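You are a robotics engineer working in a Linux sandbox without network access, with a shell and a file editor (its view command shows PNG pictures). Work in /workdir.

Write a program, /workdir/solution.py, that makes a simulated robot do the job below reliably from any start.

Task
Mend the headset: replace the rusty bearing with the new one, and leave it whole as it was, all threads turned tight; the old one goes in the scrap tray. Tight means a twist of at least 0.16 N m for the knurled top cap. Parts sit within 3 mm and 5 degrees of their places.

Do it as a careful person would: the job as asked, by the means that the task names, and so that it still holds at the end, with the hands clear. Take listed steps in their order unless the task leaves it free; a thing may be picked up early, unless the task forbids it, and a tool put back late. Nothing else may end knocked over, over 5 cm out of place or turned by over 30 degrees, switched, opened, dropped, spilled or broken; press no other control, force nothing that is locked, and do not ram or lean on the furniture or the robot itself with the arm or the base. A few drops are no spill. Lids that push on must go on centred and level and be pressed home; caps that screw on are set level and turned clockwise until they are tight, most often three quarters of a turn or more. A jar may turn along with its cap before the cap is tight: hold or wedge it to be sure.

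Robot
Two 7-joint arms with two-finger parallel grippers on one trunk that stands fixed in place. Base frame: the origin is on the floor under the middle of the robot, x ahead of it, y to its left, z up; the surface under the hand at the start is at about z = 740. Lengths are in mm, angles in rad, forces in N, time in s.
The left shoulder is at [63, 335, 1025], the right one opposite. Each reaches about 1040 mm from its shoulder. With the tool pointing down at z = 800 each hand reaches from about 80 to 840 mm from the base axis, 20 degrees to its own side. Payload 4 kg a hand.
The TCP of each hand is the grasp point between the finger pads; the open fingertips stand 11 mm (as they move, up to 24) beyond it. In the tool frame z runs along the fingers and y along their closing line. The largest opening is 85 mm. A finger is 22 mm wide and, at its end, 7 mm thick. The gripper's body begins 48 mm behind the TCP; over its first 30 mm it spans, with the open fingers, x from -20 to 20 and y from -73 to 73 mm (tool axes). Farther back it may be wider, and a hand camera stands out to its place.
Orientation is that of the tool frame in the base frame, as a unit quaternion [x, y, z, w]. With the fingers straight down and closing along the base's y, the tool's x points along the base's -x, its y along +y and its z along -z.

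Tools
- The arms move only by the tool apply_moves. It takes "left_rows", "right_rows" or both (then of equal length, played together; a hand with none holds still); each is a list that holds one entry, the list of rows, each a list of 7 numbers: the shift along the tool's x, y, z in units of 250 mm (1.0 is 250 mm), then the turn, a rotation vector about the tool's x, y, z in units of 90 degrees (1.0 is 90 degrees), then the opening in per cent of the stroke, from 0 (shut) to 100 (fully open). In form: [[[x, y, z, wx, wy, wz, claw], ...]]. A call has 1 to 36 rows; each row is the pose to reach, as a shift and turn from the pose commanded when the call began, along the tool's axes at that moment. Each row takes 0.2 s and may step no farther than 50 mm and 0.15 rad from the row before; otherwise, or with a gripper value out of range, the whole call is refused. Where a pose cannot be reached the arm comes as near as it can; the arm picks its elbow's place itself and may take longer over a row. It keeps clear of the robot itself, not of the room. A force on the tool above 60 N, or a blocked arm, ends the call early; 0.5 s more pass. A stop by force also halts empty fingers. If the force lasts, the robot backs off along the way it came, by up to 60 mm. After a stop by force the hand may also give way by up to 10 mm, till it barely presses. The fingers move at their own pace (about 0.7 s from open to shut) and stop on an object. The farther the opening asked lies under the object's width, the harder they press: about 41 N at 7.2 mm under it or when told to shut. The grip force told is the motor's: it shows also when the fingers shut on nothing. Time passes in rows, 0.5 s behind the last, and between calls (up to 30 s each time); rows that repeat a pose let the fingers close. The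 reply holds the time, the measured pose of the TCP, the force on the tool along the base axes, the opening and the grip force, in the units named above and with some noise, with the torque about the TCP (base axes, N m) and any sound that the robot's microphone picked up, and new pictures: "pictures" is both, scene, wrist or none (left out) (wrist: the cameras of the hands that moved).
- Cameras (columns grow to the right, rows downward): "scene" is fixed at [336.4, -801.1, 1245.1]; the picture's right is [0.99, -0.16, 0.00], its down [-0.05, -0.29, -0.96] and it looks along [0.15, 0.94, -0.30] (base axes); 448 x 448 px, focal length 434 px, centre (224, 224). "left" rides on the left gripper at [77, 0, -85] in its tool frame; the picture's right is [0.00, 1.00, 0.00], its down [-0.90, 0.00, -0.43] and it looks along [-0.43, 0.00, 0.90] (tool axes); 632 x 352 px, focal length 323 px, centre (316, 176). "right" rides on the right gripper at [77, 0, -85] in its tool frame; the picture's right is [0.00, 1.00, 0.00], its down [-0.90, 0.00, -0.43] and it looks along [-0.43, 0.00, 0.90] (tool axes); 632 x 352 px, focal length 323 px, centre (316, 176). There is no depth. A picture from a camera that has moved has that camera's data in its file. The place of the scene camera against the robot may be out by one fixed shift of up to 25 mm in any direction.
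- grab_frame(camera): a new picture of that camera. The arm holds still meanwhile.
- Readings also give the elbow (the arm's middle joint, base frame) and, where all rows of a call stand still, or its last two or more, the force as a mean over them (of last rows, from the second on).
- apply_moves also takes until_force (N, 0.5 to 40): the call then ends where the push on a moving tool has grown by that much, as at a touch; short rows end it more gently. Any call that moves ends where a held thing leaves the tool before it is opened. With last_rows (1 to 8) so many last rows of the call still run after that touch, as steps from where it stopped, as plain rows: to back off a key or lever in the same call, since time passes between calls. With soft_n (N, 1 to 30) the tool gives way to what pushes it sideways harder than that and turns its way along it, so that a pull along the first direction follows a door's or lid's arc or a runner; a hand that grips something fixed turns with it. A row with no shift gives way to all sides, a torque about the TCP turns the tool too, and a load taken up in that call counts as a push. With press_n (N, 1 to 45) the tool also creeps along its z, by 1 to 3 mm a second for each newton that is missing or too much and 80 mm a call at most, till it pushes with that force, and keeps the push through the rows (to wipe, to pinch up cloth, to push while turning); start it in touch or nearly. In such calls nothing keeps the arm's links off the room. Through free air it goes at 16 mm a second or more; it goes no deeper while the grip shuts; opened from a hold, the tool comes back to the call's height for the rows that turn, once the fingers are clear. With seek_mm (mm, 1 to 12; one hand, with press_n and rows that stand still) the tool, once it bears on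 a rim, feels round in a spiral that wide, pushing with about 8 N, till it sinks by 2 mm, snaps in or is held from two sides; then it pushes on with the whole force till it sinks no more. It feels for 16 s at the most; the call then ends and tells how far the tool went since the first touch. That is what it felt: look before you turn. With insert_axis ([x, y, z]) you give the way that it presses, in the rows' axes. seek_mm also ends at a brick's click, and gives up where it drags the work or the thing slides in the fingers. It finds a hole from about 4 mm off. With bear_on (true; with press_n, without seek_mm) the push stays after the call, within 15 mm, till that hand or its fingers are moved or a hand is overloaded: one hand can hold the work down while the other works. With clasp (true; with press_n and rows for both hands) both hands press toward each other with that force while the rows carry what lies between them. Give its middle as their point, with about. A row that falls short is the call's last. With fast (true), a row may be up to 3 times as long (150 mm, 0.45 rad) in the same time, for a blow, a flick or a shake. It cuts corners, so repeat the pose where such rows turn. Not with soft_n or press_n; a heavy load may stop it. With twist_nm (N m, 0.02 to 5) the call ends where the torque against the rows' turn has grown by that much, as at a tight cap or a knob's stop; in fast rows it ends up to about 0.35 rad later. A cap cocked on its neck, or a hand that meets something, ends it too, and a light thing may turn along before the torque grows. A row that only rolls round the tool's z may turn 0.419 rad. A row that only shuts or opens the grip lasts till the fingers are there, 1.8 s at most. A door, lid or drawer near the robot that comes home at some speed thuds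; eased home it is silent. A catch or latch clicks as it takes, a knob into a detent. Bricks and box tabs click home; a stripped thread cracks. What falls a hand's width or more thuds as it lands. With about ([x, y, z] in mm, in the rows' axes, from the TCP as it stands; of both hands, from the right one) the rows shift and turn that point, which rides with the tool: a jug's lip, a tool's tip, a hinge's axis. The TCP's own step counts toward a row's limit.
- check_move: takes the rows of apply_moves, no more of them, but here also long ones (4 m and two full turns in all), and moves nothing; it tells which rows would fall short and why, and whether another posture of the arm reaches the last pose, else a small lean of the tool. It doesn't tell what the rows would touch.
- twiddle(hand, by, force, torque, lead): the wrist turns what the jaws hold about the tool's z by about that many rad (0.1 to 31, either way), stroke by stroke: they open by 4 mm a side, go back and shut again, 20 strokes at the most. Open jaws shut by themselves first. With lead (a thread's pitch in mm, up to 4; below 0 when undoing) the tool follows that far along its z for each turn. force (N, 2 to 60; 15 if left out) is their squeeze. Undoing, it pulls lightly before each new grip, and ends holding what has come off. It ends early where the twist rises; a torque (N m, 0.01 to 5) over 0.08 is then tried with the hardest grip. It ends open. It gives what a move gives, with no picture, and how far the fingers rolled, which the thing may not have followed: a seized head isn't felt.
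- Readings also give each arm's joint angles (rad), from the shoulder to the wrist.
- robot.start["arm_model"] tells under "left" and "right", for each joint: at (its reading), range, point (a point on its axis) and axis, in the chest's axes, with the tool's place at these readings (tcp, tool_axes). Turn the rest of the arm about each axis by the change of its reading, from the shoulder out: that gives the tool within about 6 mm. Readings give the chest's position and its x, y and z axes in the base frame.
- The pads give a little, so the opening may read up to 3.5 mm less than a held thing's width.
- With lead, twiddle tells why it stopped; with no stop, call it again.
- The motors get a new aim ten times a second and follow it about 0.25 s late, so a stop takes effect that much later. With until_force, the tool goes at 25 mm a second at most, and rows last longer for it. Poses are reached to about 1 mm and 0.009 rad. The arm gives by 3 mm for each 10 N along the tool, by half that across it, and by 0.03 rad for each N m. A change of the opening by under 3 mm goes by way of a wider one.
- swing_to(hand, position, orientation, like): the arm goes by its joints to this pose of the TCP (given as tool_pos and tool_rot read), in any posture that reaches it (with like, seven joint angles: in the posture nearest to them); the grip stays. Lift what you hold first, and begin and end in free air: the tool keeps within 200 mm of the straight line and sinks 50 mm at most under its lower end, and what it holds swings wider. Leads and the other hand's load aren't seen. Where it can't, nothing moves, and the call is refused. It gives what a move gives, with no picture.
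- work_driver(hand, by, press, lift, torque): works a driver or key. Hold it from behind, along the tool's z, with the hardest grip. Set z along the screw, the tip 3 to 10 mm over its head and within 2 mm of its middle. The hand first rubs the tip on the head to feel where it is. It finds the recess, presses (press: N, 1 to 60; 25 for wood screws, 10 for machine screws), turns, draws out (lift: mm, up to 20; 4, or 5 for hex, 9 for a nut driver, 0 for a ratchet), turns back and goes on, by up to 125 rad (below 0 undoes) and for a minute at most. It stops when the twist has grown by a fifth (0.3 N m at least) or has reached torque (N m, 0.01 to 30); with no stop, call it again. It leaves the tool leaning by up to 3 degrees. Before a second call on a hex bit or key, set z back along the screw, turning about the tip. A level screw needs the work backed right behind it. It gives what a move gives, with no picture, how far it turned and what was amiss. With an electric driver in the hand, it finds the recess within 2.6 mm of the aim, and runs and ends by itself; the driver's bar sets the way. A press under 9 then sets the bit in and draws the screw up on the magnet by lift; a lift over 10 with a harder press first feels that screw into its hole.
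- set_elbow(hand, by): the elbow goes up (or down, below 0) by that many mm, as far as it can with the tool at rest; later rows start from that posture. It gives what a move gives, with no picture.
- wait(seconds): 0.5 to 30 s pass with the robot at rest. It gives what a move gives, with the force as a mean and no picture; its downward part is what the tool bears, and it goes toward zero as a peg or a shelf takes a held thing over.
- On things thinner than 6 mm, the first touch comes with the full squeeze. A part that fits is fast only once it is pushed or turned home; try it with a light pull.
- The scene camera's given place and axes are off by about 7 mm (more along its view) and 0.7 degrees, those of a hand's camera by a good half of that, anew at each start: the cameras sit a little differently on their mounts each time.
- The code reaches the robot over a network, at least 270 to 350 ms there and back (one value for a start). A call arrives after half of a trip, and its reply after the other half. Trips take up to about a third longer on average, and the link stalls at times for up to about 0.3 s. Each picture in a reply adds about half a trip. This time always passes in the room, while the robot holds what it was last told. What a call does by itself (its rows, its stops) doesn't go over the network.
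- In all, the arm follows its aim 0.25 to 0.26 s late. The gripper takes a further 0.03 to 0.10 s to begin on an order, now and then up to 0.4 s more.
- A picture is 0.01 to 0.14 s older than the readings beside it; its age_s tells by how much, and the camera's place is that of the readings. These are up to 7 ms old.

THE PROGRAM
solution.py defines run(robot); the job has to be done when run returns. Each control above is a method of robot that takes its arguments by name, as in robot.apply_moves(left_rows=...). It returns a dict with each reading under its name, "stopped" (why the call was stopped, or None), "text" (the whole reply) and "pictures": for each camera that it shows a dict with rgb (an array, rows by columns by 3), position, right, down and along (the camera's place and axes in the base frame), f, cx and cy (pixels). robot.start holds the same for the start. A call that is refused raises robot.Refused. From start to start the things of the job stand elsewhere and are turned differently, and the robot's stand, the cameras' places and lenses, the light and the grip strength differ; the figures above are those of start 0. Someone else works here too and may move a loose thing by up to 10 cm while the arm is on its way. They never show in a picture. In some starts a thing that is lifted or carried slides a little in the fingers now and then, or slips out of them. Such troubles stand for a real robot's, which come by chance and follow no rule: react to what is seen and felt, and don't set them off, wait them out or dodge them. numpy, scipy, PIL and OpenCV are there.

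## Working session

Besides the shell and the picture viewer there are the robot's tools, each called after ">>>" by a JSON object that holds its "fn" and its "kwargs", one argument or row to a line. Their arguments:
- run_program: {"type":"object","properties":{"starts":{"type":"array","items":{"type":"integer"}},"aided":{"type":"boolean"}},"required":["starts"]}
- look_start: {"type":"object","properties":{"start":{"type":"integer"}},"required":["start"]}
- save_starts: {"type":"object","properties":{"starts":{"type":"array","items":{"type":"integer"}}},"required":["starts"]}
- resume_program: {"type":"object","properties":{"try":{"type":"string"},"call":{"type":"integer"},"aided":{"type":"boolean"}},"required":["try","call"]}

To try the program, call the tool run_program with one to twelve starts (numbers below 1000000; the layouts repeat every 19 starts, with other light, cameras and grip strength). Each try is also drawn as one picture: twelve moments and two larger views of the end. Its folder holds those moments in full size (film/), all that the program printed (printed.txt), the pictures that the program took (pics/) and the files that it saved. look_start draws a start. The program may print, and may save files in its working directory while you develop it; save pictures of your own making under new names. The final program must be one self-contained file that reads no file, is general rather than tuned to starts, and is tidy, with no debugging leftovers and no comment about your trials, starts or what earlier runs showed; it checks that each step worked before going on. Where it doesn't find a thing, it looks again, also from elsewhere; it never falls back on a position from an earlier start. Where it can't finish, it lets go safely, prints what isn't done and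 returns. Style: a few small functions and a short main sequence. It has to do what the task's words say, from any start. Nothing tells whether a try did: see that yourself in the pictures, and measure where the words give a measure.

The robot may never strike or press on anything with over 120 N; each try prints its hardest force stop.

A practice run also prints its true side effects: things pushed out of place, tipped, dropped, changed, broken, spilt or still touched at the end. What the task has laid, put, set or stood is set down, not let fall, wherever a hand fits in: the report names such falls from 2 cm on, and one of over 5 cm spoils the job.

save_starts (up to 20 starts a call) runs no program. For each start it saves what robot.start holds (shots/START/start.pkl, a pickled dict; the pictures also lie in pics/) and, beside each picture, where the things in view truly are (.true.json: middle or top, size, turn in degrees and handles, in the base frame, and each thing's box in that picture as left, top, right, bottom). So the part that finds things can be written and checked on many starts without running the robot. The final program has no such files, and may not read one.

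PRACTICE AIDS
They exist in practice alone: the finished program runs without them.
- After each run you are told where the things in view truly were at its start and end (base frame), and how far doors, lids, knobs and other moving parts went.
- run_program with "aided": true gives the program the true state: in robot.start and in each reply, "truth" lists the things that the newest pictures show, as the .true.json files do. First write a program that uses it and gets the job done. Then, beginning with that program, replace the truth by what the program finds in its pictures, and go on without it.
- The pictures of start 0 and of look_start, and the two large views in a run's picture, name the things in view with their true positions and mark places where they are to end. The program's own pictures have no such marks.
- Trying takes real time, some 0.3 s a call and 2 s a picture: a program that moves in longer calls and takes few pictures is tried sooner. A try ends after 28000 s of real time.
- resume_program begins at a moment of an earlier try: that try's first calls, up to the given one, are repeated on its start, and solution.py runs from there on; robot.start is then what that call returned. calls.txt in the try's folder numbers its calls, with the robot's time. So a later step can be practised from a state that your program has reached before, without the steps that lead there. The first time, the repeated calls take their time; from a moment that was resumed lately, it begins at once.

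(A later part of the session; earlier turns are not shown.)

View /workdir/view/a.png

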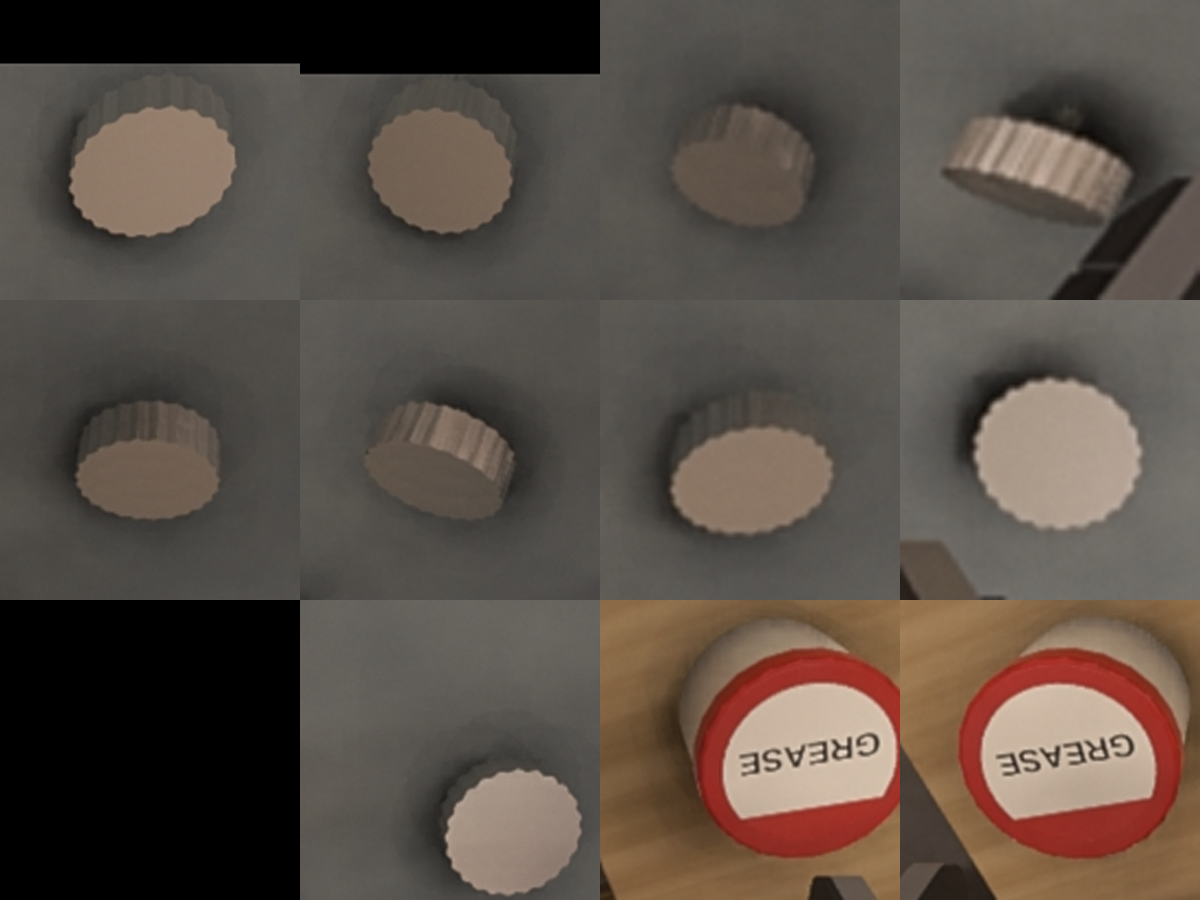

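```bash
cd /workdir; wc dev/main.py; cat dev/main.py | sed -n 1,520p
```

```text
  964  5748 47370 dev/main.py
"""Swap the rusty bearing of a scooter headset, guided by the right hand's camera and by touch.

Lengths are in mm and angles in degrees. Heights count from the top of the kit's mat.
The pose of a part is (x, y, z, tilt about x, tilt about y) of the middle of its underside;
that of a hand is (x, y, z, yaw, lean about the closing line).
"""
import itertools
from dataclasses import dataclass, field

import cv2
import numpy as np
from scipy.optimize import least_squares
from scipy.spatial.transform import Rotation as Rot

BENCH, TRAY_FLOOR, PEDESTAL, HOLDER_TOP, STEERER_TOP = -12, 4, 10, 14, 276
LOW, HIGH = 70, 320                # heights at which the hand travels
YAW = -20                          # of the working hand, clear of the wrist's stop
STEM, THREAD = 10, 4               # lengths of the cap's stem, and of the part of it that screws in
FEELER = 32.5                      # opening at which the fingertips pass the steerer, but not the parts on it
TIGHT = 0.16                       # N m

# In the kit's frame: the steerer is the origin, and the deck runs along y.
HOLDER_BEARING = -128.8            # direction in which the cap's holder stands
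LANE, FRONT = (-145, 0), (-15, -165)  # where the hand goes up and down, and where it passes round the fork
SPOTS = [(-150, -210), (-180, 120), (-180, 185), (-80, -205), (-200, -50), (-205, 30), (-115, 120)]
LOOKOUTS = [(-150, 0, 240, YAW, 0), (-190, 180, 210, YAW, 0), (-170, -170, 210, YAW, 0), (-150, 90, 90, YAW, -25),
            (-150, 280, 90, YAW, -25), (10, -130, 200, -270, 0), (-150, 280, 150, -290, 0), (-80, -100, HIGH, YAW, -20),
            (-120, -150, 250, -120, 0), (-150, 130, HIGH, YAW, -20)]
# The steerer, the down tube, the deck, its prop, and the bench beyond the mat: x, y from, y to, radius, bottom, top.
OBSTACLES = [(0, 0, 0, 25, 0, 295), (0, 0, 70, 25, 100, 215), (0, 70, 140, 25, 50, 165), (0, 150, 560, 54, 48, 95),
             (0, 440, 440, 55, 0, 50), (170, -100, 560, 60, 0, 200)]
SHOE = (0, 0, 0, 32, 0, 12)        # under the fork

# Balls round the hand, in the tool's frame: x, y, z, radius.
HAND = np.array([(0, s * y, z, r) for s in (-1, 1) for y, z, r in ((30, 12, 11), (38, -15, 14), (48, -50, 22))]
                + [(0, 0, -z, 42) for z in (100, 150, 200, 250, 300)] + [(-38, 0, -90, 24), (77, 0, -90, 22)]
                + [(58, y, -141, 22) for y in (-25, 25)])
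SHOULDER, ARM, WRIST = (62, -335, 1025), 725, 310  # the right arm's reach, and how far its wrist is behind the TCP

# Ranges of hue, saturation and brightness (that of the mat is 1).
COLOURS = dict(wood=(20, 45, 0.3, 0.7, 0.8, 3), red=(-12, 9, 0.5, 1, 0.7, 4), teal=(150, 195, 0.4, 1, 0.3, 4),
               orange=(10, 27, 0.62, 1, 0.9, 4), gold=(29, 52, 0.56, 1, 0.8, 4), blue=(205, 238, 0.35, 1, 0.4, 4),
               brown=(5, 30, 0.25, 0.7, 0.25, 1.25), black=(-30, 330, 0, 0.45, 0, 0.62),
               steel=(-30, 330, 0, 0.36, 0, 9), light=(-30, 330, 0, 0.3, 1.15, 9))

WHOLE, NEAR, FAR = 0, 1, -1        # the half of a circle that shows, as seen from the camera


class Stuck(Exception):
    """A step that could not be done."""


@dataclass
class Shape:
    colour: str
    face: tuple                    # radius and height of a circle that has the colour
    edges: list                    # radius, height and visible half of each sharp circle
    least: float = 0.3             # the score that tells it from other things


@dataclass(eq=False)
class Part:
    name: str
    width: float
    height: float
    seat: float                    # height of its underside in the headset
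    bite: float                    # how far below its top the fingertips can reach there
    shape: Shape
    pose: np.ndarray = None        # where it is known to lie, off the steerer
    flipped: bool = False
    missed: list = field(default_factory=list)  # grasps that did not get it

    @property
    def top(self):
        return self.seat + self.height


def tube(colour, outer, inner, height):
    return Shape(colour, ((outer + inner) / 2, height),
                 [(outer, height - 0.5, FAR), (outer, 0.5, NEAR), (inner, height - 0.5, NEAR), (inner, 0.5, FAR)])


HOLDER = Shape('wood', (9.5, 14), [(13, 14, WHOLE), (5.85, 12.5, WHOLE)])
STEERER = Shape('steel', (9, 0), [(13.5, -0.5, WHOLE), (3.7, -0.5, WHOLE)])
CAP = Shape('light', (12, 13), [(17.6, 13, WHOLE)], 0.43)
CLAMP = Shape('teal', (17.2, 22), [(18.95, 21.5, FAR), (14.65, 20.25, WHOLE), (14, 1.75, FAR)])
COVER = Shape('black', (19, 8), [(22.8, 0, NEAR), (22.5, 6.8, FAR), (14.7, 10, NEAR), (14.4, 5.2, FAR)], 0.35)
BEARING = Shape('steel', (17.6, 7), [(18.85, 7, WHOLE), (16.5, 7, WHOLE), (14.85, 6.5, NEAR), (20.2, 6.5, FAR)], 0.43)


def vec(*values):
    return np.array(values, float)


def wrap(angle, middle=0.0):
    return (angle - middle + 180) % 360 - 180 + middle


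def heading(way):
    return np.degrees(np.arctan2(way[1], way[0]))


def towards(angle):
    return vec(np.cos(np.radians(angle)), np.sin(np.radians(angle)))


def apart(a, b):
    """Distance on the level between points or poses."""
    return np.linalg.norm(a[..., :2] - b[..., :2], axis=-1)


def near(point, radius):
    return lambda poses: apart(poses, point) < radius


def raised(pose, z):
    return np.r_[pose[:2], max(pose[2], z), pose[3:]]


def tilt_of(poses):
    tilts = np.asarray(poses)[..., 3:]
    return Rot.from_rotvec(np.concatenate([tilts, 0 * tilts[..., :1]], -1), degrees=True)


# ---------------------------------------------------------------- seeing

class View:
    """A picture of the hand camera, with the camera's true mount allowed for."""

    def __init__(self, picture, floor, mount):
        self.picture, self.floor = picture, floor
        self.centre = vec(picture['cx'], picture['cy'])
        self.rgb = np.asarray(picture['rgb'], np.float32)
        self.slopes, self.masks = {}, {}
        soft = cv2.GaussianBlur(self.rgb, (0, 0), 0.7)
        bright = soft.max(2)
        grey = soft[(soft.min(2) > 0.75 * bright) & (bright > 55) & (bright < 135)]
        self.hsv = cv2.cvtColor(soft / (np.median(grey, 0) if len(grey) else np.float32(90)), cv2.COLOR_RGB2HSV)
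        self.hsv[..., 0] = wrap(self.hsv[..., 0], 150)
        self.remount(mount)

    def remount(self, mount):
        axes = np.array([self.picture[k] for k in ('right', 'down', 'along')], float).T
        self.origin = vec(*self.picture['position']) - (0, 0, self.floor) + axes @ mount[:3]
        self.axes = axes @ Rot.from_rotvec(mount[3:], degrees=True).as_matrix()

    def project(self, points):
        d = (points - self.origin) @ self.axes
        return d[..., :2] / np.maximum(d[..., 2:], 1) * self.picture['f'] + self.centre

    def on_level(self, pixels, z):
        rays = np.c_[(pixels - self.centre) / self.picture['f'], np.ones(len(pixels))] @ self.axes.T
        return self.origin + rays * (z - self.origin[2]) / np.minimum(rays[:, 2:], -0.05)

    def mask(self, colour):
        if colour not in self.masks:
            low, high = np.reshape(COLOURS[colour], (3, 2)).T
            self.masks[colour] = np.all((self.hsv >= low) & (self.hsv <= high), 2).astype(np.float32)
        return self.masks[colour]

    def slope(self, blur):
        if blur not in self.slopes:
            soft = cv2.GaussianBlur(np.sqrt(self.rgb + 4), (0, 0), blur)
            self.slopes[blur] = [cv2.Sobel(soft, cv2.CV_32F, dx, 1 - dx) * blur / 8 for dx in (1, 0)]
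        return self.slopes[blur]

    def blob(self, colour, z):
        """The largest patch of a colour, as points at height z."""
        count, labels, stats, _ = cv2.connectedComponentsWithStats(self.mask(colour).astype(np.uint8))
        if count < 2:
            return np.zeros((0, 3))
        return self.on_level(np.argwhere(labels == 1 + stats[1:, 4].argmax())[:, ::-1] + 0.5, z)


def sample(image, pixels):
    pixels = (pixels - 0.5).astype(np.float32)
    return np.concatenate([cv2.remap(image, pixels[i:i + 30000], None, cv2.INTER_LINEAR)
                           for i in range(0, len(pixels), 30000)])


def circles(sizes, poses, count):
    """Points, outward and forward directions of circles (radius, height) on a part at each pose."""
    out = np.tile(np.c_[towards(np.arange(count) * 360 / count).T, np.zeros(count)], (len(sizes), 1))
    radius, height = np.repeat([size[:2] for size in sizes], count, 0).T
    turn = tilt_of(poses).as_matrix().transpose(0, 2, 1)
    points = out * radius[:, None] + np.outer(height, (0, 0, 1))
    return points @ turn + poses[:, None, :3], out @ turn, np.cross((0, 0, 1), out) @ turn


def colour_score(view, shape, poses):
    return sample(view.mask(shape.colour), view.project(circles([shape.face], poses, 16)[0])).mean(1)


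def edge_score(view, shape, poses, blur, count=48):
    """How well the picture's edges follow the shape's circles, from 0 to 1, for each pose."""
    points, out, forward = circles(shape.edges, poses, count)
    pixels = view.project(points)
    way = view.project(points + 0.1 * forward) - pixels
    way /= np.linalg.norm(way, axis=-1, keepdims=True) + 1e-9
    gx, gy = (sample(slope, pixels) for slope in view.slope(blur))
    across = np.linalg.norm(gx * way[..., 1:] - gy * way[..., :1], axis=-1)
    along = np.linalg.norm(gx * way[..., :1] + gy * way[..., 1:], axis=-1)
    edge = np.maximum(across - along, 0)
    side = np.repeat([e[2] for e in shape.edges], count)
    facing = np.sum(out * (view.origin - points), -1) / np.linalg.norm(view.origin - points, axis=-1)
    weight = np.where(side == WHOLE, 1, np.clip(side * facing * 10 + 0.1, 0, 1))
    return np.sum(weight * edge / (edge + 0.6), 1) / np.sum(weight, 1)


def refine(views, shape, pose, free):
    """Climb to the best pose along the free directions. Gives the pose and its score."""
    steps, size = np.array(list(itertools.product((0, -1, 1), repeat=len(free)))) @ np.array(free, float), 0.5
    for _ in range(60):
        scores = np.mean([edge_score(view, shape, pose + size * steps, 1.0) for view in views], 0)
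        pose = pose + size * steps[scores.argmax()]
        size /= 1 if scores.argmax() else 2
        if size < 0.05:
            break
    return pose, scores.max() * np.mean([colour_score(view, shape, pose[None])[0] for view in views]) ** 0.5


def shortlist(views, shape, poses, blur, count, keep):
    colour = colour_score(views[-1], shape, poses) if len(poses) else np.zeros(0)
    poses, weight = poses[colour > 0.3], colour[colour > 0.3] ** 0.5
    scores = [sum(edge_score(view, shape, poses[i:i + 2000], blur, count) for view in views)
              for i in range(0, len(poses), 2000)]
    return poses[np.argsort(-np.concatenate([[], *scores]) * weight)[:keep]]


def best_fit(views, shape, poses, free=np.eye(5)[:2]):
    """The best pose that can be climbed to from any of many, and its score."""
    poses = shortlist(views, shape, shortlist(views, shape, poses, 2.0, 14, 400), 1.0, 36, 4)
    return max((refine(views, shape, pose, free) for pose in poses), key=score_of, default=(None, 0.0))


def score_of(found):
    return found[1]


def places(view, rest, where):
    """Poses within a region, two pixels apart, that have the same rest: a height and two tilts."""
    rows, columns = view.rgb.shape[:2]
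    points = view.on_level(np.mgrid[0:columns:2, 0:rows:2].reshape(2, -1).T, rest[0])
    points = points[where(points)]
    return np.c_[points, np.tile(rest[1:], (len(points), 1))]


def detect(view, shape, rest, where):
    """The best pose of a shape that rests in a known way within a region, and its score."""
    return best_fit([view], shape, places(view, rest, where))


def triangulate(views, shape, where):
    """The best pose of a shape that lies flat, or else leans with its rim on the mat, and its score."""
    def rim_depth(tilt):
        return shape.edges[0][0] * np.sin(np.radians(tilt))
    flat = max((best_fit(views, shape, places(views[-1], (z, 0, 0), where))
                for z in (BENCH, 0, TRAY_FLOOR, PEDESTAL, HOLDER_TOP)), key=score_of)
    rests = [(rim_depth(tilt), *tilt * towards(way)) for tilt in (17, 30, 45) for way in range(0, 360, 24)]
    pose, score = best_fit(views, shape, np.concatenate([places(views[-1], rest, where) for rest in rests]),
                           np.diag((1, 1, 1, 3, 3)))
    tilt = np.linalg.norm(pose[3:]) if score > flat[1] + 0.03 else 0
    return (pose, score) if 8 < tilt < 65 and pose[2] > rim_depth(tilt) - 3 else flat


def lug_heading(view, pose):
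    """Direction in which the clamp's two lugs point."""
    angles = np.arange(0, 360, 0.5)
    points = circles([(r, h) for r in (25, 27, 29) for h in (14, 17, 20)], pose[None], len(angles))[0]
    teal = sample(view.mask('teal'), view.project(points)).reshape(-1, len(angles)).mean(0)
    rough = angles[np.argmax([teal[abs(wrap(angles - a)) < 20].sum() for a in angles])]
    close = abs(wrap(angles - rough)) < 35
    return rough + np.average(wrap(angles - rough)[close], weights=teal[close] + 1e-9)


def spot_tray(view):
    red = view.blob('red', 15)
    if len(red) < 500:
        return None
    middle, sides, _ = cv2.minAreaRect(red[:, :2].astype(np.float32))
    return vec(*middle) if 75 < min(sides) < 125 and 100 < max(sides) < 160 else None


# ---------------------------------------------------------------- moving

def attitude(yaw, lean=0.0):
    return Rot.from_euler('ZY', (yaw, 180 + lean), degrees=True)


def backed(pose, distance):
    """A hand's pose, drawn back along the fingers."""
    return np.r_[pose[:3] - attitude(*pose[3:]).apply((0, 0, distance)), pose[3:]]


def reach(gap):
    """How far the fingertips stand beyond the TCP at an opening."""
    return np.sqrt(57.15 ** 2 - (gap / 2 - 5) ** 2) - 32.8


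class Hand:
    """One arm, moved through poses in the base frame, with its gripper rolled by a fixed angle."""

    def __init__(self, robot, side, roll=0.0):
        self.robot, self.side = robot, side
        self.roll = Rot.from_euler('z', roll, degrees=True)
        self.floor = 740.0 - BENCH
        self.mount = np.zeros(6)
        self.goal = vec(0, 0, 0, roll, 0)
        self.resync(robot.start)

    def read(self, reply):
        self.reply, self.stopped = reply, reply['stopped']
        self.pos = vec(*reply[self.side + '_tool_pos']) - (0, 0, self.floor)
        self.rot = Rot.from_quat(reply[self.side + '_tool_rot'])
        self.opening = reply[self.side + '_opening']

    def resync(self, reply, gap=None):
        """Take the measured pose for the commanded one."""
        self.read(reply)
        _, across, along = (self.rot * self.roll.inv()).as_matrix().T
        yaw = wrap(heading(across) - 90, self.goal[3])
        self.goal = vec(*self.pos, yaw, heading((-along[2], -along[:2] @ towards(yaw))))
        self.aim, self.aim_rot, self.gain = self.pos, self.rot, 0.9
        self.gap = self.opening if gap is None else gap

    def send(self, poses, **options):
        back, turns = self.aim_rot.inv(), [attitude(*p[3:]) * self.roll for p in poses]
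        rows = [[*back.apply(p[:3] - self.aim) / 250, *(back * turn).as_rotvec(degrees=True) / 90,
                 min(self.gap / 0.85, 100)] for p, turn in zip(poses, turns)]
        self.read(self.robot.apply_moves(**{self.side + '_rows': [np.array(rows).tolist()]}, **options))
        self.goal, off = poses[-1], (turns[-1].inv() * self.rot).as_rotvec()
        if self.stopped or np.linalg.norm(self.pos - self.goal[:3]) > 6 or np.linalg.norm(off) > 0.07:
            self.resync(self.reply, self.gap)
            return False
        self.aim = self.goal[:3] + self.gain * (self.pos - self.goal[:3])
        self.aim_rot, self.gain = turns[-1] * Rot.from_rotvec(self.gain * off), 0.35
        return True

    def move(self, *poses, gap=None, step=40.0, hold=0, pictures='none', **options):
        """Go straight through poses, which keep what they leave out. Tells whether the hand got there."""
        self.gap = self.gap if gap is None else gap
        path = [self.goal]
        for pose, size in zip(poses, np.broadcast_to(step, len(poses))):
            pose = np.r_[pose, path[-1][len(pose):]]
            way = pose - path[-1]
            count = np.ceil(max(np.linalg.norm(way[:3]) / size, np.linalg.norm(way[3:]) / 7.6) - 0.01)
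            path += list(np.linspace(path[-1], pose, int(count) + 1)[1:])
        path, shortfalls = (path[1:] or path) + [path[-1]] * hold, 0
        while path:
            now = list(itertools.takewhile(lambda p: abs(p[3] - self.goal[3]) < 140, path[:36]))
            if not self.send(now, pictures='none' if path[len(now):] else pictures, **options):
                shortfalls += 1
                rest = np.array(path[np.linalg.norm(np.array(now) - self.goal, axis=1).argmin():])
                if self.stopped or shortfalls > 2 or np.any(np.abs(rest[0] - self.goal) > (25, 25, 25, 5, 5)):
                    return False
                path = list(rest)
            else:
                path = path[len(now):]
        return True

    def shift(self, way, **options):
        return self.move(self.goal[:3] + way, **options)

    def settle(self, pose):
        """Come at a pose from above till the hand is right there."""
        for _ in range(4):
            if apart(self.pos, pose) < 0.9 and abs(self.pos[2] - pose[2]) < 0.4:
                return
            self.move(raised(pose, pose[2] + 2), pose)

    def grip(self, gap, **options):
        self.move(gap=gap, hold=2, **options)

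    def holds(self, part):
        return self.gap < part.width - 5 and abs(self.opening - part.width) < 2.5

    def stay(self, pictures='none', **options):
        rows = [[0, 0, 0, 0, 0, 0, min(self.gap / 0.85, 100)]] * 2
        self.resync(self.robot.apply_moves(**{self.side + '_rows': [rows]}, pictures=pictures, **options), self.gap)

    def view(self):
        if self.side not in (self.reply.get('pictures') or {}):
            self.stay(pictures='wrist')
        return View(self.reply['pictures'][self.side], self.floor, self.mount)


# ---------------------------------------------------------------- the job

class Job:
    def __init__(self, robot):
        self.robot, self.hand, self.helper = robot, Hand(robot, 'right'), Hand(robot, 'left', roll=-90)
        self.cap = Part('top cap', 36, 13, 278, 12, CAP)
        self.clamp = Part('clamp', 38.5, 22, 256, 24, CLAMP)
        self.orange = Part('orange spacer', 35.5, 10, 246, 9.6, tube('orange', 17.9, 14.9, 10))
        self.gold = Part('gold spacer', 35.5, 10, 236, 9.6, tube('gold', 17.9, 14.9, 10))
        self.cover = Part('dust cover', 44.5, 11, 225, 16, COVER)
        self.ring = Part('compression ring', 35.5, 5, 224, 4.6, tube('blue', 17.9, 14.8, 5))
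        self.rusty = Part('rusty bearing', 40, 7, 217, 4.6, tube('brown', 20.3, 14.9, 7))
        self.new = Part('new bearing', 40, 7, 217, 4.6, BEARING)
        self.stack = [self.ring, self.cover, self.gold, self.orange, self.clamp]
        self.parts = [self.rusty, self.new, *self.stack, self.cap]
        self.axis = self.holder = self.tray = None
        self.yaw = 0.0                 # of the kit
        self.lugs = self.lugs_home = 90.0  # where the clamp's lugs point, and where they did at first
        self.lugs_held = 180.0         # the same against the hand's yaw
        self.middle = 0.0              # of the fingers, along the tool's y
        self.held = np.zeros(3)        # underside of the held part, in the tool's frame
        self.held_tilt = 0.0           # about the closing line

    # ---- getting about

    def in_kit(self, x, y):
        return self.axis + x * towards(self.yaw) + y * towards(self.yaw + 90)

    def kit_xy(self, points):
        return (points[..., :2] - self.axis) @ np.array([towards(self.yaw), towards(self.yaw + 90)]).T

    def over(self, xy, z, yaw=YAW):
        """The hand's pose that has the middle of its fingers over a point."""
        return vec(*(xy[:2] - self.middle * towards(yaw + 90)), z, yaw, 0)

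    def clearance(self, pose, obstacles=OBSTACLES):
        """Room between obstacles and the hand at a pose."""
        balls = attitude(*pose[3:]).apply(HAND[:, :3]) + pose[:3]
        (x, y), z = self.kit_xy(balls).T, balls[:, 2]
        return min((np.hypot(np.maximum(np.hypot(x - x0, y - np.clip(y, y0, y1)) - radius, 0), z - np.clip(z, bottom, top))
                    - HAND[:, 3]).min() for x0, y0, y1, radius, bottom, top in obstacles)

    def awkwardness(self, pose):
        """How unfit a pose is: near the frame, out of reach, leaning, or turned far."""
        wrist = backed(pose, WRIST)[:3] + (0, 0, self.hand.floor)
        return (3 * max(15 - self.clearance(pose), 0) + 3 * max(np.linalg.norm(wrist - SHOULDER) - ARM, 0)
                + abs(pose[4]) / 3 + abs(pose[3] - YAW) / 100 + 30 * (abs(pose[3] + 160) > 155))

    def detour(self, start, goal):
        """The plainest way round the frame that has room."""
        def way(*vias):
            poses = [vec(*self.in_kit(*via), max(start[2], goal[2]), goal[3], 0) for via in vias]
            return [start, *(np.r_[pose[:3], start[3], 0] for pose in poses[:1]), *poses, goal]

        def room(poses):
            return min(20, *(self.clearance(p) for a, b in zip(poses, poses[1:]) for p in np.linspace(a, b, 15)))
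        return max((way(), way(LANE), way(FRONT), way(LANE, FRONT), way(FRONT, LANE)), key=room)

    def route(self, start, goal):
        """The way between two poses: over the frame when high, round it when low, and up or down in the lane."""
        def overhead(pose):
            return pose[2] > HIGH - 30 or apart(pose, self.axis) < 15
        if apart(start, goal) < 8 and np.abs(start - goal)[3:].max() < 5:
            return []
        if overhead(goal):
            return [raised(start, HIGH), raised(goal, HIGH)] if overhead(start) else self.route(goal, start)[::-1]
        if not overhead(start):
            return self.detour(raised(start, LOW), raised(goal, LOW))
        lane = vec(*self.in_kit(*LANE), max(goal[2], LOW), goal[3], 0)
        return [raised(start, HIGH), raised(lane, HIGH), *self.detour(lane, raised(goal, LOW))]

    def travel(self, goal, **options):
        """Go to a pose, and feel the way over the last stretch if that ends close by the frame."""
        route = self.route(self.hand.goal, goal)
        if len(route) > 1 and goal[2] < HIGH - 30 and self.clearance(goal) < 12:
            return (self.hand.move(*route[:-1], gap=options.get('gap'))
                    and self.hand.move(goal, until_force=8, **options))
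        return self.hand.move(*route, goal, **options)

    def look_from(self, pose, gap=None):
        self.travel(pose, gap=gap, hold=1, pictures='wrist')
        return self.hand.view()

    # ---- finding the kit

    def survey(self):
        self.stow_helper()
        self.holder = self.look_for('holder', self.spot_holder)
        self.set_axis(self.look_for('top cap', self.spot_cap))
        self.tray = self.look_for('scrap tray', spot_tray)
        self.calibrate()
        self.locate(self.new)
        self.sight_cap()

    def stow_helper(self):
        self.helper.move(raised(self.helper.goal, HIGH), vec(430, 590, 450, 20, 0))

    def look_for(self, name, finder):
        """Look from where the hand is, and then from high over the bench, till the finder gives something."""
        found = finder(self.hand.view())
        for x, y in itertools.product((450, 330), (-60, -240, 140)):
            if found is None:
                self.hand.move(raised(self.hand.goal, HIGH), vec(x, y, 430, 0, 0), hold=1, pictures='wrist')
                found = finder(self.hand.view())
        if found is None:
            raise Stuck(f'the {name} is not to be seen')
        return found

    def spot_holder(self, view):
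        pose, score = detect(view, HOLDER, (0, 0, 0), near(view.origin, 700))
        return pose if score > 0.45 else None

    def spot_cap(self, view):
        teal = view.blob('teal', self.clamp.top - 8)
        if len(teal) < 60 or abs(apart(teal.mean(0), self.holder) - 167) > 50:
            return None
        pose, score = detect(view, CAP, (self.cap.seat, 0, 0), near(teal.mean(0), 35))
        return pose if score > 0.35 else None

    def set_axis(self, pose):
        self.axis = pose[:2]
        self.yaw = wrap(heading(self.holder[:2] - self.axis) - HOLDER_BEARING)

    def calibrate(self):
        """Find the camera's true mount from views of the holder, and the mat's height by touching that."""
        hand, views = self.hand, []
        self.travel(self.over(self.holder, 110))
        for x, y, z, yaw in [(0, 0, 110, 0), (45, -15, 165, 0), (-60, -35, 125, 0), (20, 30, 85, 0), (0, 0, 65, 0),
                             (0, 0, 65, -90), (-45, -15, 145, -90), (-40, -30, 145, -180), (0, 0, 65, -180)]:
            hand.move(self.over(self.holder[:2] + self.in_kit(x, y) - self.axis, z, YAW + yaw), hold=2, pictures='wrist')
            view = hand.view()
            pose, score = detect(view, HOLDER, (0, 0, 0), near(self.holder, 30))
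            if score > 0.45:
                views.append((view, view.project(pose[:3] + (0, 0, HOLDER_TOP))))
```

```bash
cd /workdir; sed -n 520,970p dev/main.py
```

```text
                views.append((view, view.project(pose[:3] + (0, 0, HOLDER_TOP))))
        if len(views) < 6:
            raise Stuck('the camera could not be calibrated')
        self.solve_mount(views)
        hand.move(self.over(self.holder, 65), gap=14)
        if hand.move(self.over(self.holder, 46), self.over(self.holder, 22), step=(5, 1.5), until_force=3):
            raise Stuck('the holder was not felt')
        hand.floor = self.helper.floor = hand.floor + hand.pos[2] - reach(14) - HOLDER_TOP
        hand.resync(hand.reply)
        self.helper.resync(hand.reply)
        self.solve_mount(views)

    def solve_mount(self, views):
        def errors(x):
            for view, _ in views:
                view.floor = self.hand.floor
                view.remount(x[:6])
            seen = [view.project(vec(*x[6:], HOLDER_TOP)) - pixel for view, pixel in views]
            return np.r_[np.ravel(seen) / 0.3, x[:3] / 8, x[3:6] / 0.6]
        best = least_squares(errors, np.r_[self.hand.mount, self.holder[:2]], loss='soft_l1').x
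        self.hand.mount, self.holder = best[:6], best[6:]

    def sight_cap(self):
        """Measure the steerer's axis on the cap, from two sides, and how the clamp is turned."""
        for _ in range(3):
            views = [self.look_from(self.over(self.axis, HIGH, yaw), gap=60) for yaw in (YAW, -90)]
            seen = [detect(view, CAP, (self.cap.seat, 0, 0), near(self.axis, 25)) for view in views]
            if min(score for _, score in seen) > 0.35 and apart(seen[0][0], seen[1][0]) < 1.5:
                self.set_axis((seen[0][0] + seen[1][0]) / 2)
                self.lugs = self.lugs_home = lug_heading(views[1], vec(*self.axis, self.clamp.seat, 0, 0))
                return
            self.set_axis(self.look_for('top cap', self.spot_cap))
        raise Stuck('the top cap could not be measured')

    def follow_kit(self, view):
        """See that the steerer stands where it did, and go by its new place if not. Tells whether it has moved."""
        tops = [(STEERER, STEERER_TOP), (CAP, self.cap.seat), (CAP, self.cap.seat + THREAD)]
        for radius in (2, 110):
            pose, score = max((detect(view, shape, (z, 0, 0), near(self.axis, radius)) for shape, z in tops),
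                              key=score_of)
            if score > (0.3 if radius == 2 else 0.55):
                way = pose[:2] - self.axis
                if np.linalg.norm(way) < 3:
                    return False
                self.axis, self.holder = self.axis + way, self.holder + way
                return True
        return False

    # ---- finding a loose part

    def neighbours(self, part):
        """Places of the other things that are known to lie about."""
        return [p.pose[:2] for p in self.parts if p.pose is not None and p is not part]

    def note_pose(self, part, view, pose):
        part.pose = pose
        if part is self.clamp:
            self.lugs = lug_heading(view, pose)

    def confirm(self, part, view):
        """Tells whether the part lies as it is thought to, and corrects its place."""
        pose, score = detect(view, part.shape, part.pose[2:], near(part.pose, 6))
        if score > part.shape.least:
            self.note_pose(part, view, pose)
        return score > part.shape.least

    def locate(self, part):
        """Bring the hand before a loose part and see how it lies, looking round for it if need be."""
        if part.pose is not None:
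            if not part.missed and self.confirm(part, self.look_from(self.approach(part), gap=part.width + 14)):
                return
            if self.examine(part, part.pose):
                return
        wrong = []
        for x, y, *pose in LOOKOUTS:
            view = self.look_from(vec(*self.in_kit(x, y), *pose), gap=85)
            for _ in range(2):
                guess = self.guess(part, view, wrong)
                if guess is None:
                    break
                if self.examine(part, guess):
                    return
                wrong.append(guess)
        raise Stuck(f'the {part.name} is not to be seen')

    def guess(self, part, view, wrong):
        """The likeliest place of a part in a picture taken from afar."""
        def where(poses):
            x, y = self.kit_xy(poses).T
            free = [apart(poses, place) > 18 for place in self.neighbours(part) + wrong + [self.axis]]
            return np.all(free + [abs(x + 60) < 230, abs(y - 125) < 525, apart(poses, view.origin) < 400], 0)
        pose, score = detect(view, part.shape, (0, 0, 0), where)
        return pose if score > 0.7 * part.shape.least else None

    def vantage(self, place):
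        """Two poses side by side from which the camera has a free view of a place."""
        def pair(yaw, back):
            return [self.over(place[:2] - back * towards(yaw) + side * towards(yaw + 90), 100, yaw) for side in (-50, 50)]

        def cost(poses):
            below_camera = [np.r_[pose[:2] - 50 * towards(pose[3]), 60, pose[3:]] for pose in poses]
            return sum(map(self.awkwardness, poses + below_camera)) + apart(poses[0], place) / 100
        return min((pair(yaw, back) for yaw in YAW - 45 * np.arange(7) for back in (0, 45, 80)), key=cost)

    def examine(self, part, guess):
        """Look closely at a place, from two sides. Tells whether the part is there, and notes how it lies."""
        vantage = self.vantage(guess)
        if min(map(self.clearance, vantage)) < -5:
            return False
        views = [self.look_from(pose, gap=85) for pose in vantage]

        def where(poses):
            return np.all([apart(poses, guess) < 25] + [apart(poses, place) > 8 for place in self.neighbours(part)], 0)
        pose, score = triangulate(views, part.shape, where)
        if score < part.shape.least:
            part.pose = None
            return False
        part.flipped = part is self.cap and pose[2] < STEM - 3 and not pose[3:].any()
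        self.note_pose(part, views[-1], pose)
        return True

    # ---- in the hand

    def note_hold(self, part, pose):
        """Note how a part that has just been gripped at a pose sits in the fingers."""
        hand = self.hand
        self.held = hand.rot.inv().apply(pose[:3] - hand.pos)
        self.held[1], self.held_tilt = self.middle, pose[3:] @ towards(hand.goal[3] + 90) - hand.goal[4]
        if part is self.clamp:
            self.lugs_held = self.lugs - hand.goal[3]
        part.pose, part.missed = None, []

    def close_on(self, part, pose):
        self.hand.grip(part.width - 10)
        if self.hand.holds(part):
            self.note_hold(part, pose)
        return self.hand.holds(part)

    def held_at(self):
        return self.hand.pos + self.hand.rot.apply(self.held)

    def holds_above(self, part, z):
        return self.hand.holds(part) and self.held_at()[2] > z

    def check_hold(self, part):
        """See where the part sits in the fingers: at the noted depth and tilt, unless it has plainly slid."""
        hand, shape = self.hand, part.shape
        view, (x, y, z) = hand.view(), np.c_[hand.rot.as_matrix().T, np.zeros((3, 2))]
        noted = np.r_[self.held_at(), (hand.goal[4] + self.held_tilt) * y[:2]]
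        sight, pivot = np.r_[noted[:3] - view.origin, 0, 0] / 70, np.r_[-x[:3] * part.height / 28, 2 * y[:2]]
        grid = noted + np.mgrid[-6:6:0.8, -0.8:0.9:0.8, -14:6:1.0].reshape(3, -1).T @ np.array([x, y, z])
        pose, score = best_fit([view], shape, grid, [x, y, sight])
        tilted = max((best_fit([view], shape, grid + k * pivot, [x, y, sight, pivot]) for k in (-7, -2.5, 2.5, 7)),
                     key=score_of)
        if tilted[1] > max(score + 0.055, 0.45):
            pose = tilted[0]
            self.held_tilt = pose[3:] @ y[:2] - hand.goal[4]
        elif score < 0.3:
            return
        elif abs((pose - noted) @ z) < 1.7:
            pose, _ = refine([view], shape, pose + (pose - noted) @ z * (0.7 * x - z), [x, y])
        self.held = hand.rot.inv().apply(pose[:3] - hand.pos)
        if part is self.clamp:
            self.lugs_held = lug_heading(view, pose) - hand.goal[3]

    def carrying(self, part, xy, z):
        """The hand's pose that has the held part upright, with its underside at a point."""
        yaw = wrap(self.lugs_home - self.lugs_held, -155) if part is self.clamp else YAW
        turn = (yaw, np.clip(-self.held_tilt, -36, 36))
        return vec(*(vec(*xy[:2], z) - attitude(*turn).apply(self.held)), *turn)

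    def turn_over(self, part):
        """Pass an upside-down part to the left hand, face to face, which sets it down right way up."""
        hand, helper, rest = self.hand, self.helper, self.free_spot(part, (-170, 45))
        self.travel(vec(self.axis[0] - 160, -20, 210, -90, 0))
        if hand.move(vec(*hand.goal[:4], 90), hold=1, pictures='wrist') and hand.holds(part):
            self.check_hold(part)
            taking = vec(*self.held_at() + (0, reach(part.width) - part.height - 1, 0), 90, 90)
            helper.move(taking + (0, 110, 150, 0, -60), taking + (0, 40, 0, 0, 0), gap=part.width + 18)
            helper.move(taking, step=5, until_force=6)
            helper.grip(part.width - 10)
            (hand if helper.holds(part) else helper).grip(part.width + 18)
            hand.shift((0, -60, 0), step=15)
        hand.move(self.over(self.in_kit(-150, -200), 220))
        hand.resync(self.robot.set_elbow(hand='right', by=300), hand.gap)
        if helper.holds(part):
            helper.move(vec(*rest, 200, 90, 0), vec(*rest, 55))
            helper.move(vec(*rest, 15), step=2.5, until_force=3)
            if helper.holds(part):
                part.pose = vec(*rest, STEM * (part is self.cap), 0, 0)
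            helper.grip(part.width + 14)
            part.flipped = False
        self.stow_helper()

    # ---- on the bench

    def grasp_for(self, part):
        """The hand's pose to grip a loose part in: clear of all else, and as upright as may be."""
        across = heading(part.pose[3:]) + vec(-90, 90) if part.pose[3:].any() else []
        yaws = self.lugs + vec(180, 0) if part is self.clamp else np.r_[across, YAW - 45 * np.arange(7)]
        things = [SHOE] + [(x, y, y, 21, 0, 20) for x, y in self.kit_xy(np.array(self.neighbours(part) + [self.holder]))
                           if apart(vec(x, y), self.kit_xy(part.pose)) > 15]

        def pose_at(yaw, lean):
            middle = part.pose[:3] + tilt_of(part.pose).apply((0, 0, part.height / 2))
            z = min(part.pose[2], middle[2] - 3)
            slant = np.sin(np.radians(lean))
            tips = vec(*middle[:2] - 13 * slant * towards(yaw), z + 0.1 + 11 * abs(slant))
            tips[2] -= 0 if z < 5 else 3 if part is self.cap else 5
            return np.r_[tips - attitude(yaw, lean).apply((0, self.middle, reach(part.width))), yaw, lean]

        def cost(pose):
            missed = sum(np.abs(pose - other)[3:].max() < 10 for other in part.missed)
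            crowded = max(4 - self.clearance(pose, things), 0) + max(15 - self.clearance(backed(pose, 50)), 0)
            askew = abs(part.pose[3:] @ towards(pose[3]))
            return self.awkwardness(pose) + crowded + 12 * missed + 1.5 * askew
        poses = [pose_at(yaw, lean) for yaw in wrap(yaws, -160) for lean in (0, 15, -15, 28, -28, 40)]
        poses = [pose for pose in poses if self.clearance(pose) > -10]
        if not poses:
            raise Stuck(f'the hand has no room to pick up the {part.name}')
        return min(poses, key=cost)

    def approach(self, part):
        return backed(self.grasp_for(part), 50)

    def pick_up(self, part):
        """Grip a part that lies loose. Tells whether it is held."""
        hand = self.hand
        self.locate(part)
        grasp = self.grasp_for(part)
        self.travel(backed(grasp, 50), gap=part.width + 14)
        if hand.move(grasp, step=5, until_force=8):
            hand.settle(grasp)
        if not (np.linalg.norm(hand.pos - grasp[:3]) < 7 and self.close_on(part, part.pose)):
            part.missed.append(grasp)
            hand.grip(part.width + 14)
        hand.move(backed(hand.goal, 50), step=20)
        return hand.holds(part)

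    def set_down(self, part, xy, z, aimed=False):
        """Lower the held part till it rests at about height z, and let go. Tells whether it lies there."""
        hand = self.hand
        hover = z + 15 + STEM * (part is self.cap) + abs(self.held_tilt) / 4
        self.travel(self.carrying(part, xy, hover), hold=1, pictures='wrist' if aimed else 'none')
        if aimed and hand.holds(part):
            self.check_hold(part)
        if hand.holds(part):
            hand.move(self.carrying(part, xy, hover - 4), self.carrying(part, xy, z - 14), step=(5, 3), until_force=3)
        if not hand.holds(part) or self.held_at()[2] > z + 11:
            return False
        part.pose = vec(*self.held_at()[:2], z, 0, 0)
        hand.grip(part.width + 12)
        hand.shift((0, 0, 50), hold=1, pictures='wrist')
        return self.confirm(part, hand.view())

    def free_spot(self, part, *wishes):
        for spot in (self.in_kit(*s) for s in [*wishes, *SPOTS]):
            if all(apart(spot, place) > 55 for place in self.neighbours(part)) and apart(spot, self.tray) > 110:
                return spot
        raise Stuck(f'there is no room for the {part.name}')

    def park(self, part):
        """Put the held part by: the cap in its holder, the cover on a spacer, where its rim can be gripped deep."""
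        if part is self.cap:
            done = self.set_down(part, self.holder, HOLDER_TOP, aimed=True)
            self.middle = self.held[1] if done and not self.held_tilt else self.middle
            return done
        if part is self.cover and not np.any(self.gold.pose[2:]):
            return self.set_down(part, self.gold.pose, 6, aimed=True)
        return self.set_down(part, self.free_spot(part), 0)

    def find_tray(self):
        self.look_from(self.over(self.tray - 45 * towards(self.yaw) - 105 * towards(self.yaw + 90), 170))
        self.tray = self.look_for('scrap tray', spot_tray)

    def scrap(self, part):
        """Lay the held part in the near half of the tray. Tells whether it is seen to lie there."""
        place = self.tray + 20 * towards(heading(SHOULDER[:2] - self.tray))
        laid = self.set_down(part, place, TRAY_FLOOR)
        self.find_tray()
        return laid and apart(part.pose, self.tray) < 30

    # ---- at the steerer

    def feel_top(self, part):
        """Press on whatever is uppermost round the steerer, and give its height."""
        hand, yaw = self.hand, -90 if part is self.clamp else YAW
        view = self.look_from(self.over(self.axis, HIGH + 2, yaw), gap=FEELER)
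        if self.follow_kit(view):
            view = self.look_from(self.over(self.axis, HIGH + 2, yaw))
        opening = hand.opening
        hand.move(self.over(self.axis, 210 + reach(FEELER), yaw), step=4, until_force=5)
        wedged = hand.opening > opening + 0.8
        top = hand.pos[2] - reach(FEELER) + 2.3 * wedged
        if part is self.clamp and top > part.top - 2.5:
            self.lugs = lug_heading(view, vec(*self.axis, top - part.height, 0, 0))
        return top

    def straddle(self, part, tips):
        """Open the fingers, which rest on the part, and lower them round it till their tips are at a height."""
        hand = self.hand
        yaw = wrap(self.lugs + 180, -160) if part is self.clamp else YAW
        pose = self.over(self.axis, tips + reach(part.width), wrap(yaw + 180, -160) if abs(yaw + 160) > 150 else yaw)
        hand.shift((0, 0, 2), gap=part.width + 14, hold=2)
        hand.move(raised(pose, hand.goal[2]))
        if hand.move(pose, step=5, until_force=8):
            hand.settle(pose)

    def clear_steerer(self, part):
        self.hand.grip(part.width + 14)
        self.hand.move(raised(self.hand.goal, HIGH), step=20)

    def lift_off(self, part):
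        return self.hand.move(raised(self.hand.goal, HIGH), step=5, until_force=20) and self.hand.holds(part)

    def take_off(self, part, top):
        """Lift a part, whose top has been felt at a height, off the steerer. Tells whether it is held."""
        top = part.top if top < part.top + 2.5 else top
        self.straddle(part, top - part.bite)
        part.flipped = False
        gripped = self.unscrew() if part is self.cap else self.close_on(part, vec(*self.axis, top - part.height, 0, 0))
        if gripped and self.lift_off(part):
            return True
        self.clear_steerer(part)
        return False

    def unscrew(self):
        """Undo the cap by a turn and a half at a time. Tells whether it has come off and is held."""
        hand, cap = self.hand, self.cap
        for turns in range(5):
            reply = self.robot.twiddle(hand='right', by=-9.4, lead=-1.0, force=30)
            hand.resync(reply, gap=cap.width - 10)
            if hand.holds(cap):
                self.note_hold(cap, vec(*self.axis, hand.pos[2] - reach(cap.width) + 2, 0, 0))
                return True
            hand.move(self.over(self.axis, cap.top - cap.bite + reach(cap.width)), gap=cap.width + 14)
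            hand.settle(hand.goal)
        return False

    def enter(self, part, rim):
        """Ease the held part past the top of the steerer, feeling for the way in if it bears on that."""
        hand = self.hand
        inside = rim - (THREAD / 2 + 0.3 if part is self.cap else 5)
        hand.move(self.carrying(part, self.axis, rim + 3), self.carrying(part, self.axis, inside - 4),
                  step=(5, 1.5), until_force=4)
        if self.holds_above(part, inside):
            hand.shift((0, 0, -8), step=1.5, until_force=4)
        if self.holds_above(part, inside):
            hand.stay(press_n=8, seek_mm=4, insert_axis=hand.rot.inv().apply((0, 0, -1)).tolist())
        return hand.holds(part) and self.held_at()[2] < inside

    def put_on(self, part):
        """Thread the held part over the steerer, down to its seat. Tells whether it sits there."""
        hand, is_cap = self.hand, part is self.cap
        rim, seat = STEERER_TOP + STEM * is_cap, part.seat + THREAD * is_cap
        self.look_from(raised(self.carrying(part, self.axis, rim + 15), HIGH))
        if not hand.holds(part):
            return False
        self.check_hold(part)
        if not self.enter(part, rim):
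            if hand.holds(part) and self.lift_off(part):
                self.park(part)
            return False
        for slack in (1, 10, 10):
            if self.holds_above(part, seat + slack):
                hand.move(self.carrying(part, self.held_at(), seat - 3), step=4, until_force=4 if is_cap else 9)
        set_down = hand.holds(part)
        self.clear_steerer(part)
        seated = abs(self.feel_top(part) - seat - part.height) < 2
        return set_down and seated and (part is not self.clamp or abs(wrap(self.lugs - self.lugs_home)) < 2.5)

    def take(self, part):
        """Get hold of a part: where it is known to lie, or on the steerer, or wherever it has fallen."""
        if part.pose is None:
            top = self.feel_top(part)
            if top > part.top - 2.5:
                return self.take_off(part, top)
            self.clear_steerer(part)
        return self.pick_up(part)

    def bring(self, part, place):
        """Take a part from wherever it is and place it, starting over when it is lost or doesn't go."""
        for _ in range(16):
            if not (self.hand.holds(part) or self.take(part)):
                continue
            if abs(self.held_tilt) > 5 and (part.flipped or place == self.put_on):
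                self.park(part)
            elif part.flipped:
                self.turn_over(part)
            elif place(part):
                return
        raise Stuck(f'the {part.name} could not be put in its place')

    def is_tight(self):
        """Twist the cap, which is between the fingers, and tell whether it stands the twist asked for."""
        hand = self.hand
        hand.grip(0)
        yaw = hand.goal[3]
        hand.move(hand.goal + (0, 0, 0, -30, 0), twist_nm=TIGHT * 1.25)
        return bool(hand.stopped) and hand.holds(self.cap) and yaw - hand.goal[3] < 20

    def tighten(self):
        """Screw the cap down till it is home and tight; one that has jammed on the way is put on anew."""
        hand, cap, stopped = self.hand, self.cap, False
        for _ in range(12):
            top = self.feel_top(cap)
            home = abs(top - cap.top) < 1.3
            if top < cap.top - 2.5 or (stopped and not home):
                self.bring(cap, self.put_on)
                stopped = False
                continue
            self.straddle(cap, cap.seat + 2 if stopped else max(top - 11, cap.seat + 3))
            tight = stopped and self.is_tight()
            if not stopped:
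                hand.resync(self.robot.twiddle(hand='right', by=9.4, lead=1.0, force=20, torque=TIGHT * 1.55))
            stopped = not stopped and bool(hand.stopped)
            self.clear_steerer(cap)
            if tight:
                return
        raise Stuck('the top cap could not be tightened')

    def withdraw(self):
        """Set down whatever is still held, and take the hand clear of the work."""
        for part in self.parts:
            if part.pose is None and self.hand.holds(part) and self.clearance(self.hand.goal) > 0:
                self.set_down(part, self.free_spot(part), 0)
        self.hand.grip(max(self.hand.gap, 60))
        if self.axis is not None:
            self.travel(self.over(self.in_kit(*LANE), HIGH + 80))


def run(robot):
    job = Job(robot)
    steps = [('find the kit', job.survey, ())]
    steps += [(f'take off the {part.name}', job.bring, (part, job.park)) for part in [job.cap] + job.stack[::-1]]
    steps += [('find the scrap tray', job.find_tray, ()), ('scrap the rusty bearing', job.bring, (job.rusty, job.scrap))]
    steps += [(f'put on the {part.name}', job.bring, (part, job.put_on)) for part in [job.new] + job.stack + [job.cap]]
    steps += [('tighten the top cap', job.tighten, ())]
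    for done, (_, step, arguments) in enumerate(steps):
        try:
            step(*arguments)
        except (Stuck, robot.Refused) as trouble:
            print(f'Stopped, as {trouble}. Not done:', ', '.join(name for name, *_ in steps[done:]))
            break
    job.withdraw()
```

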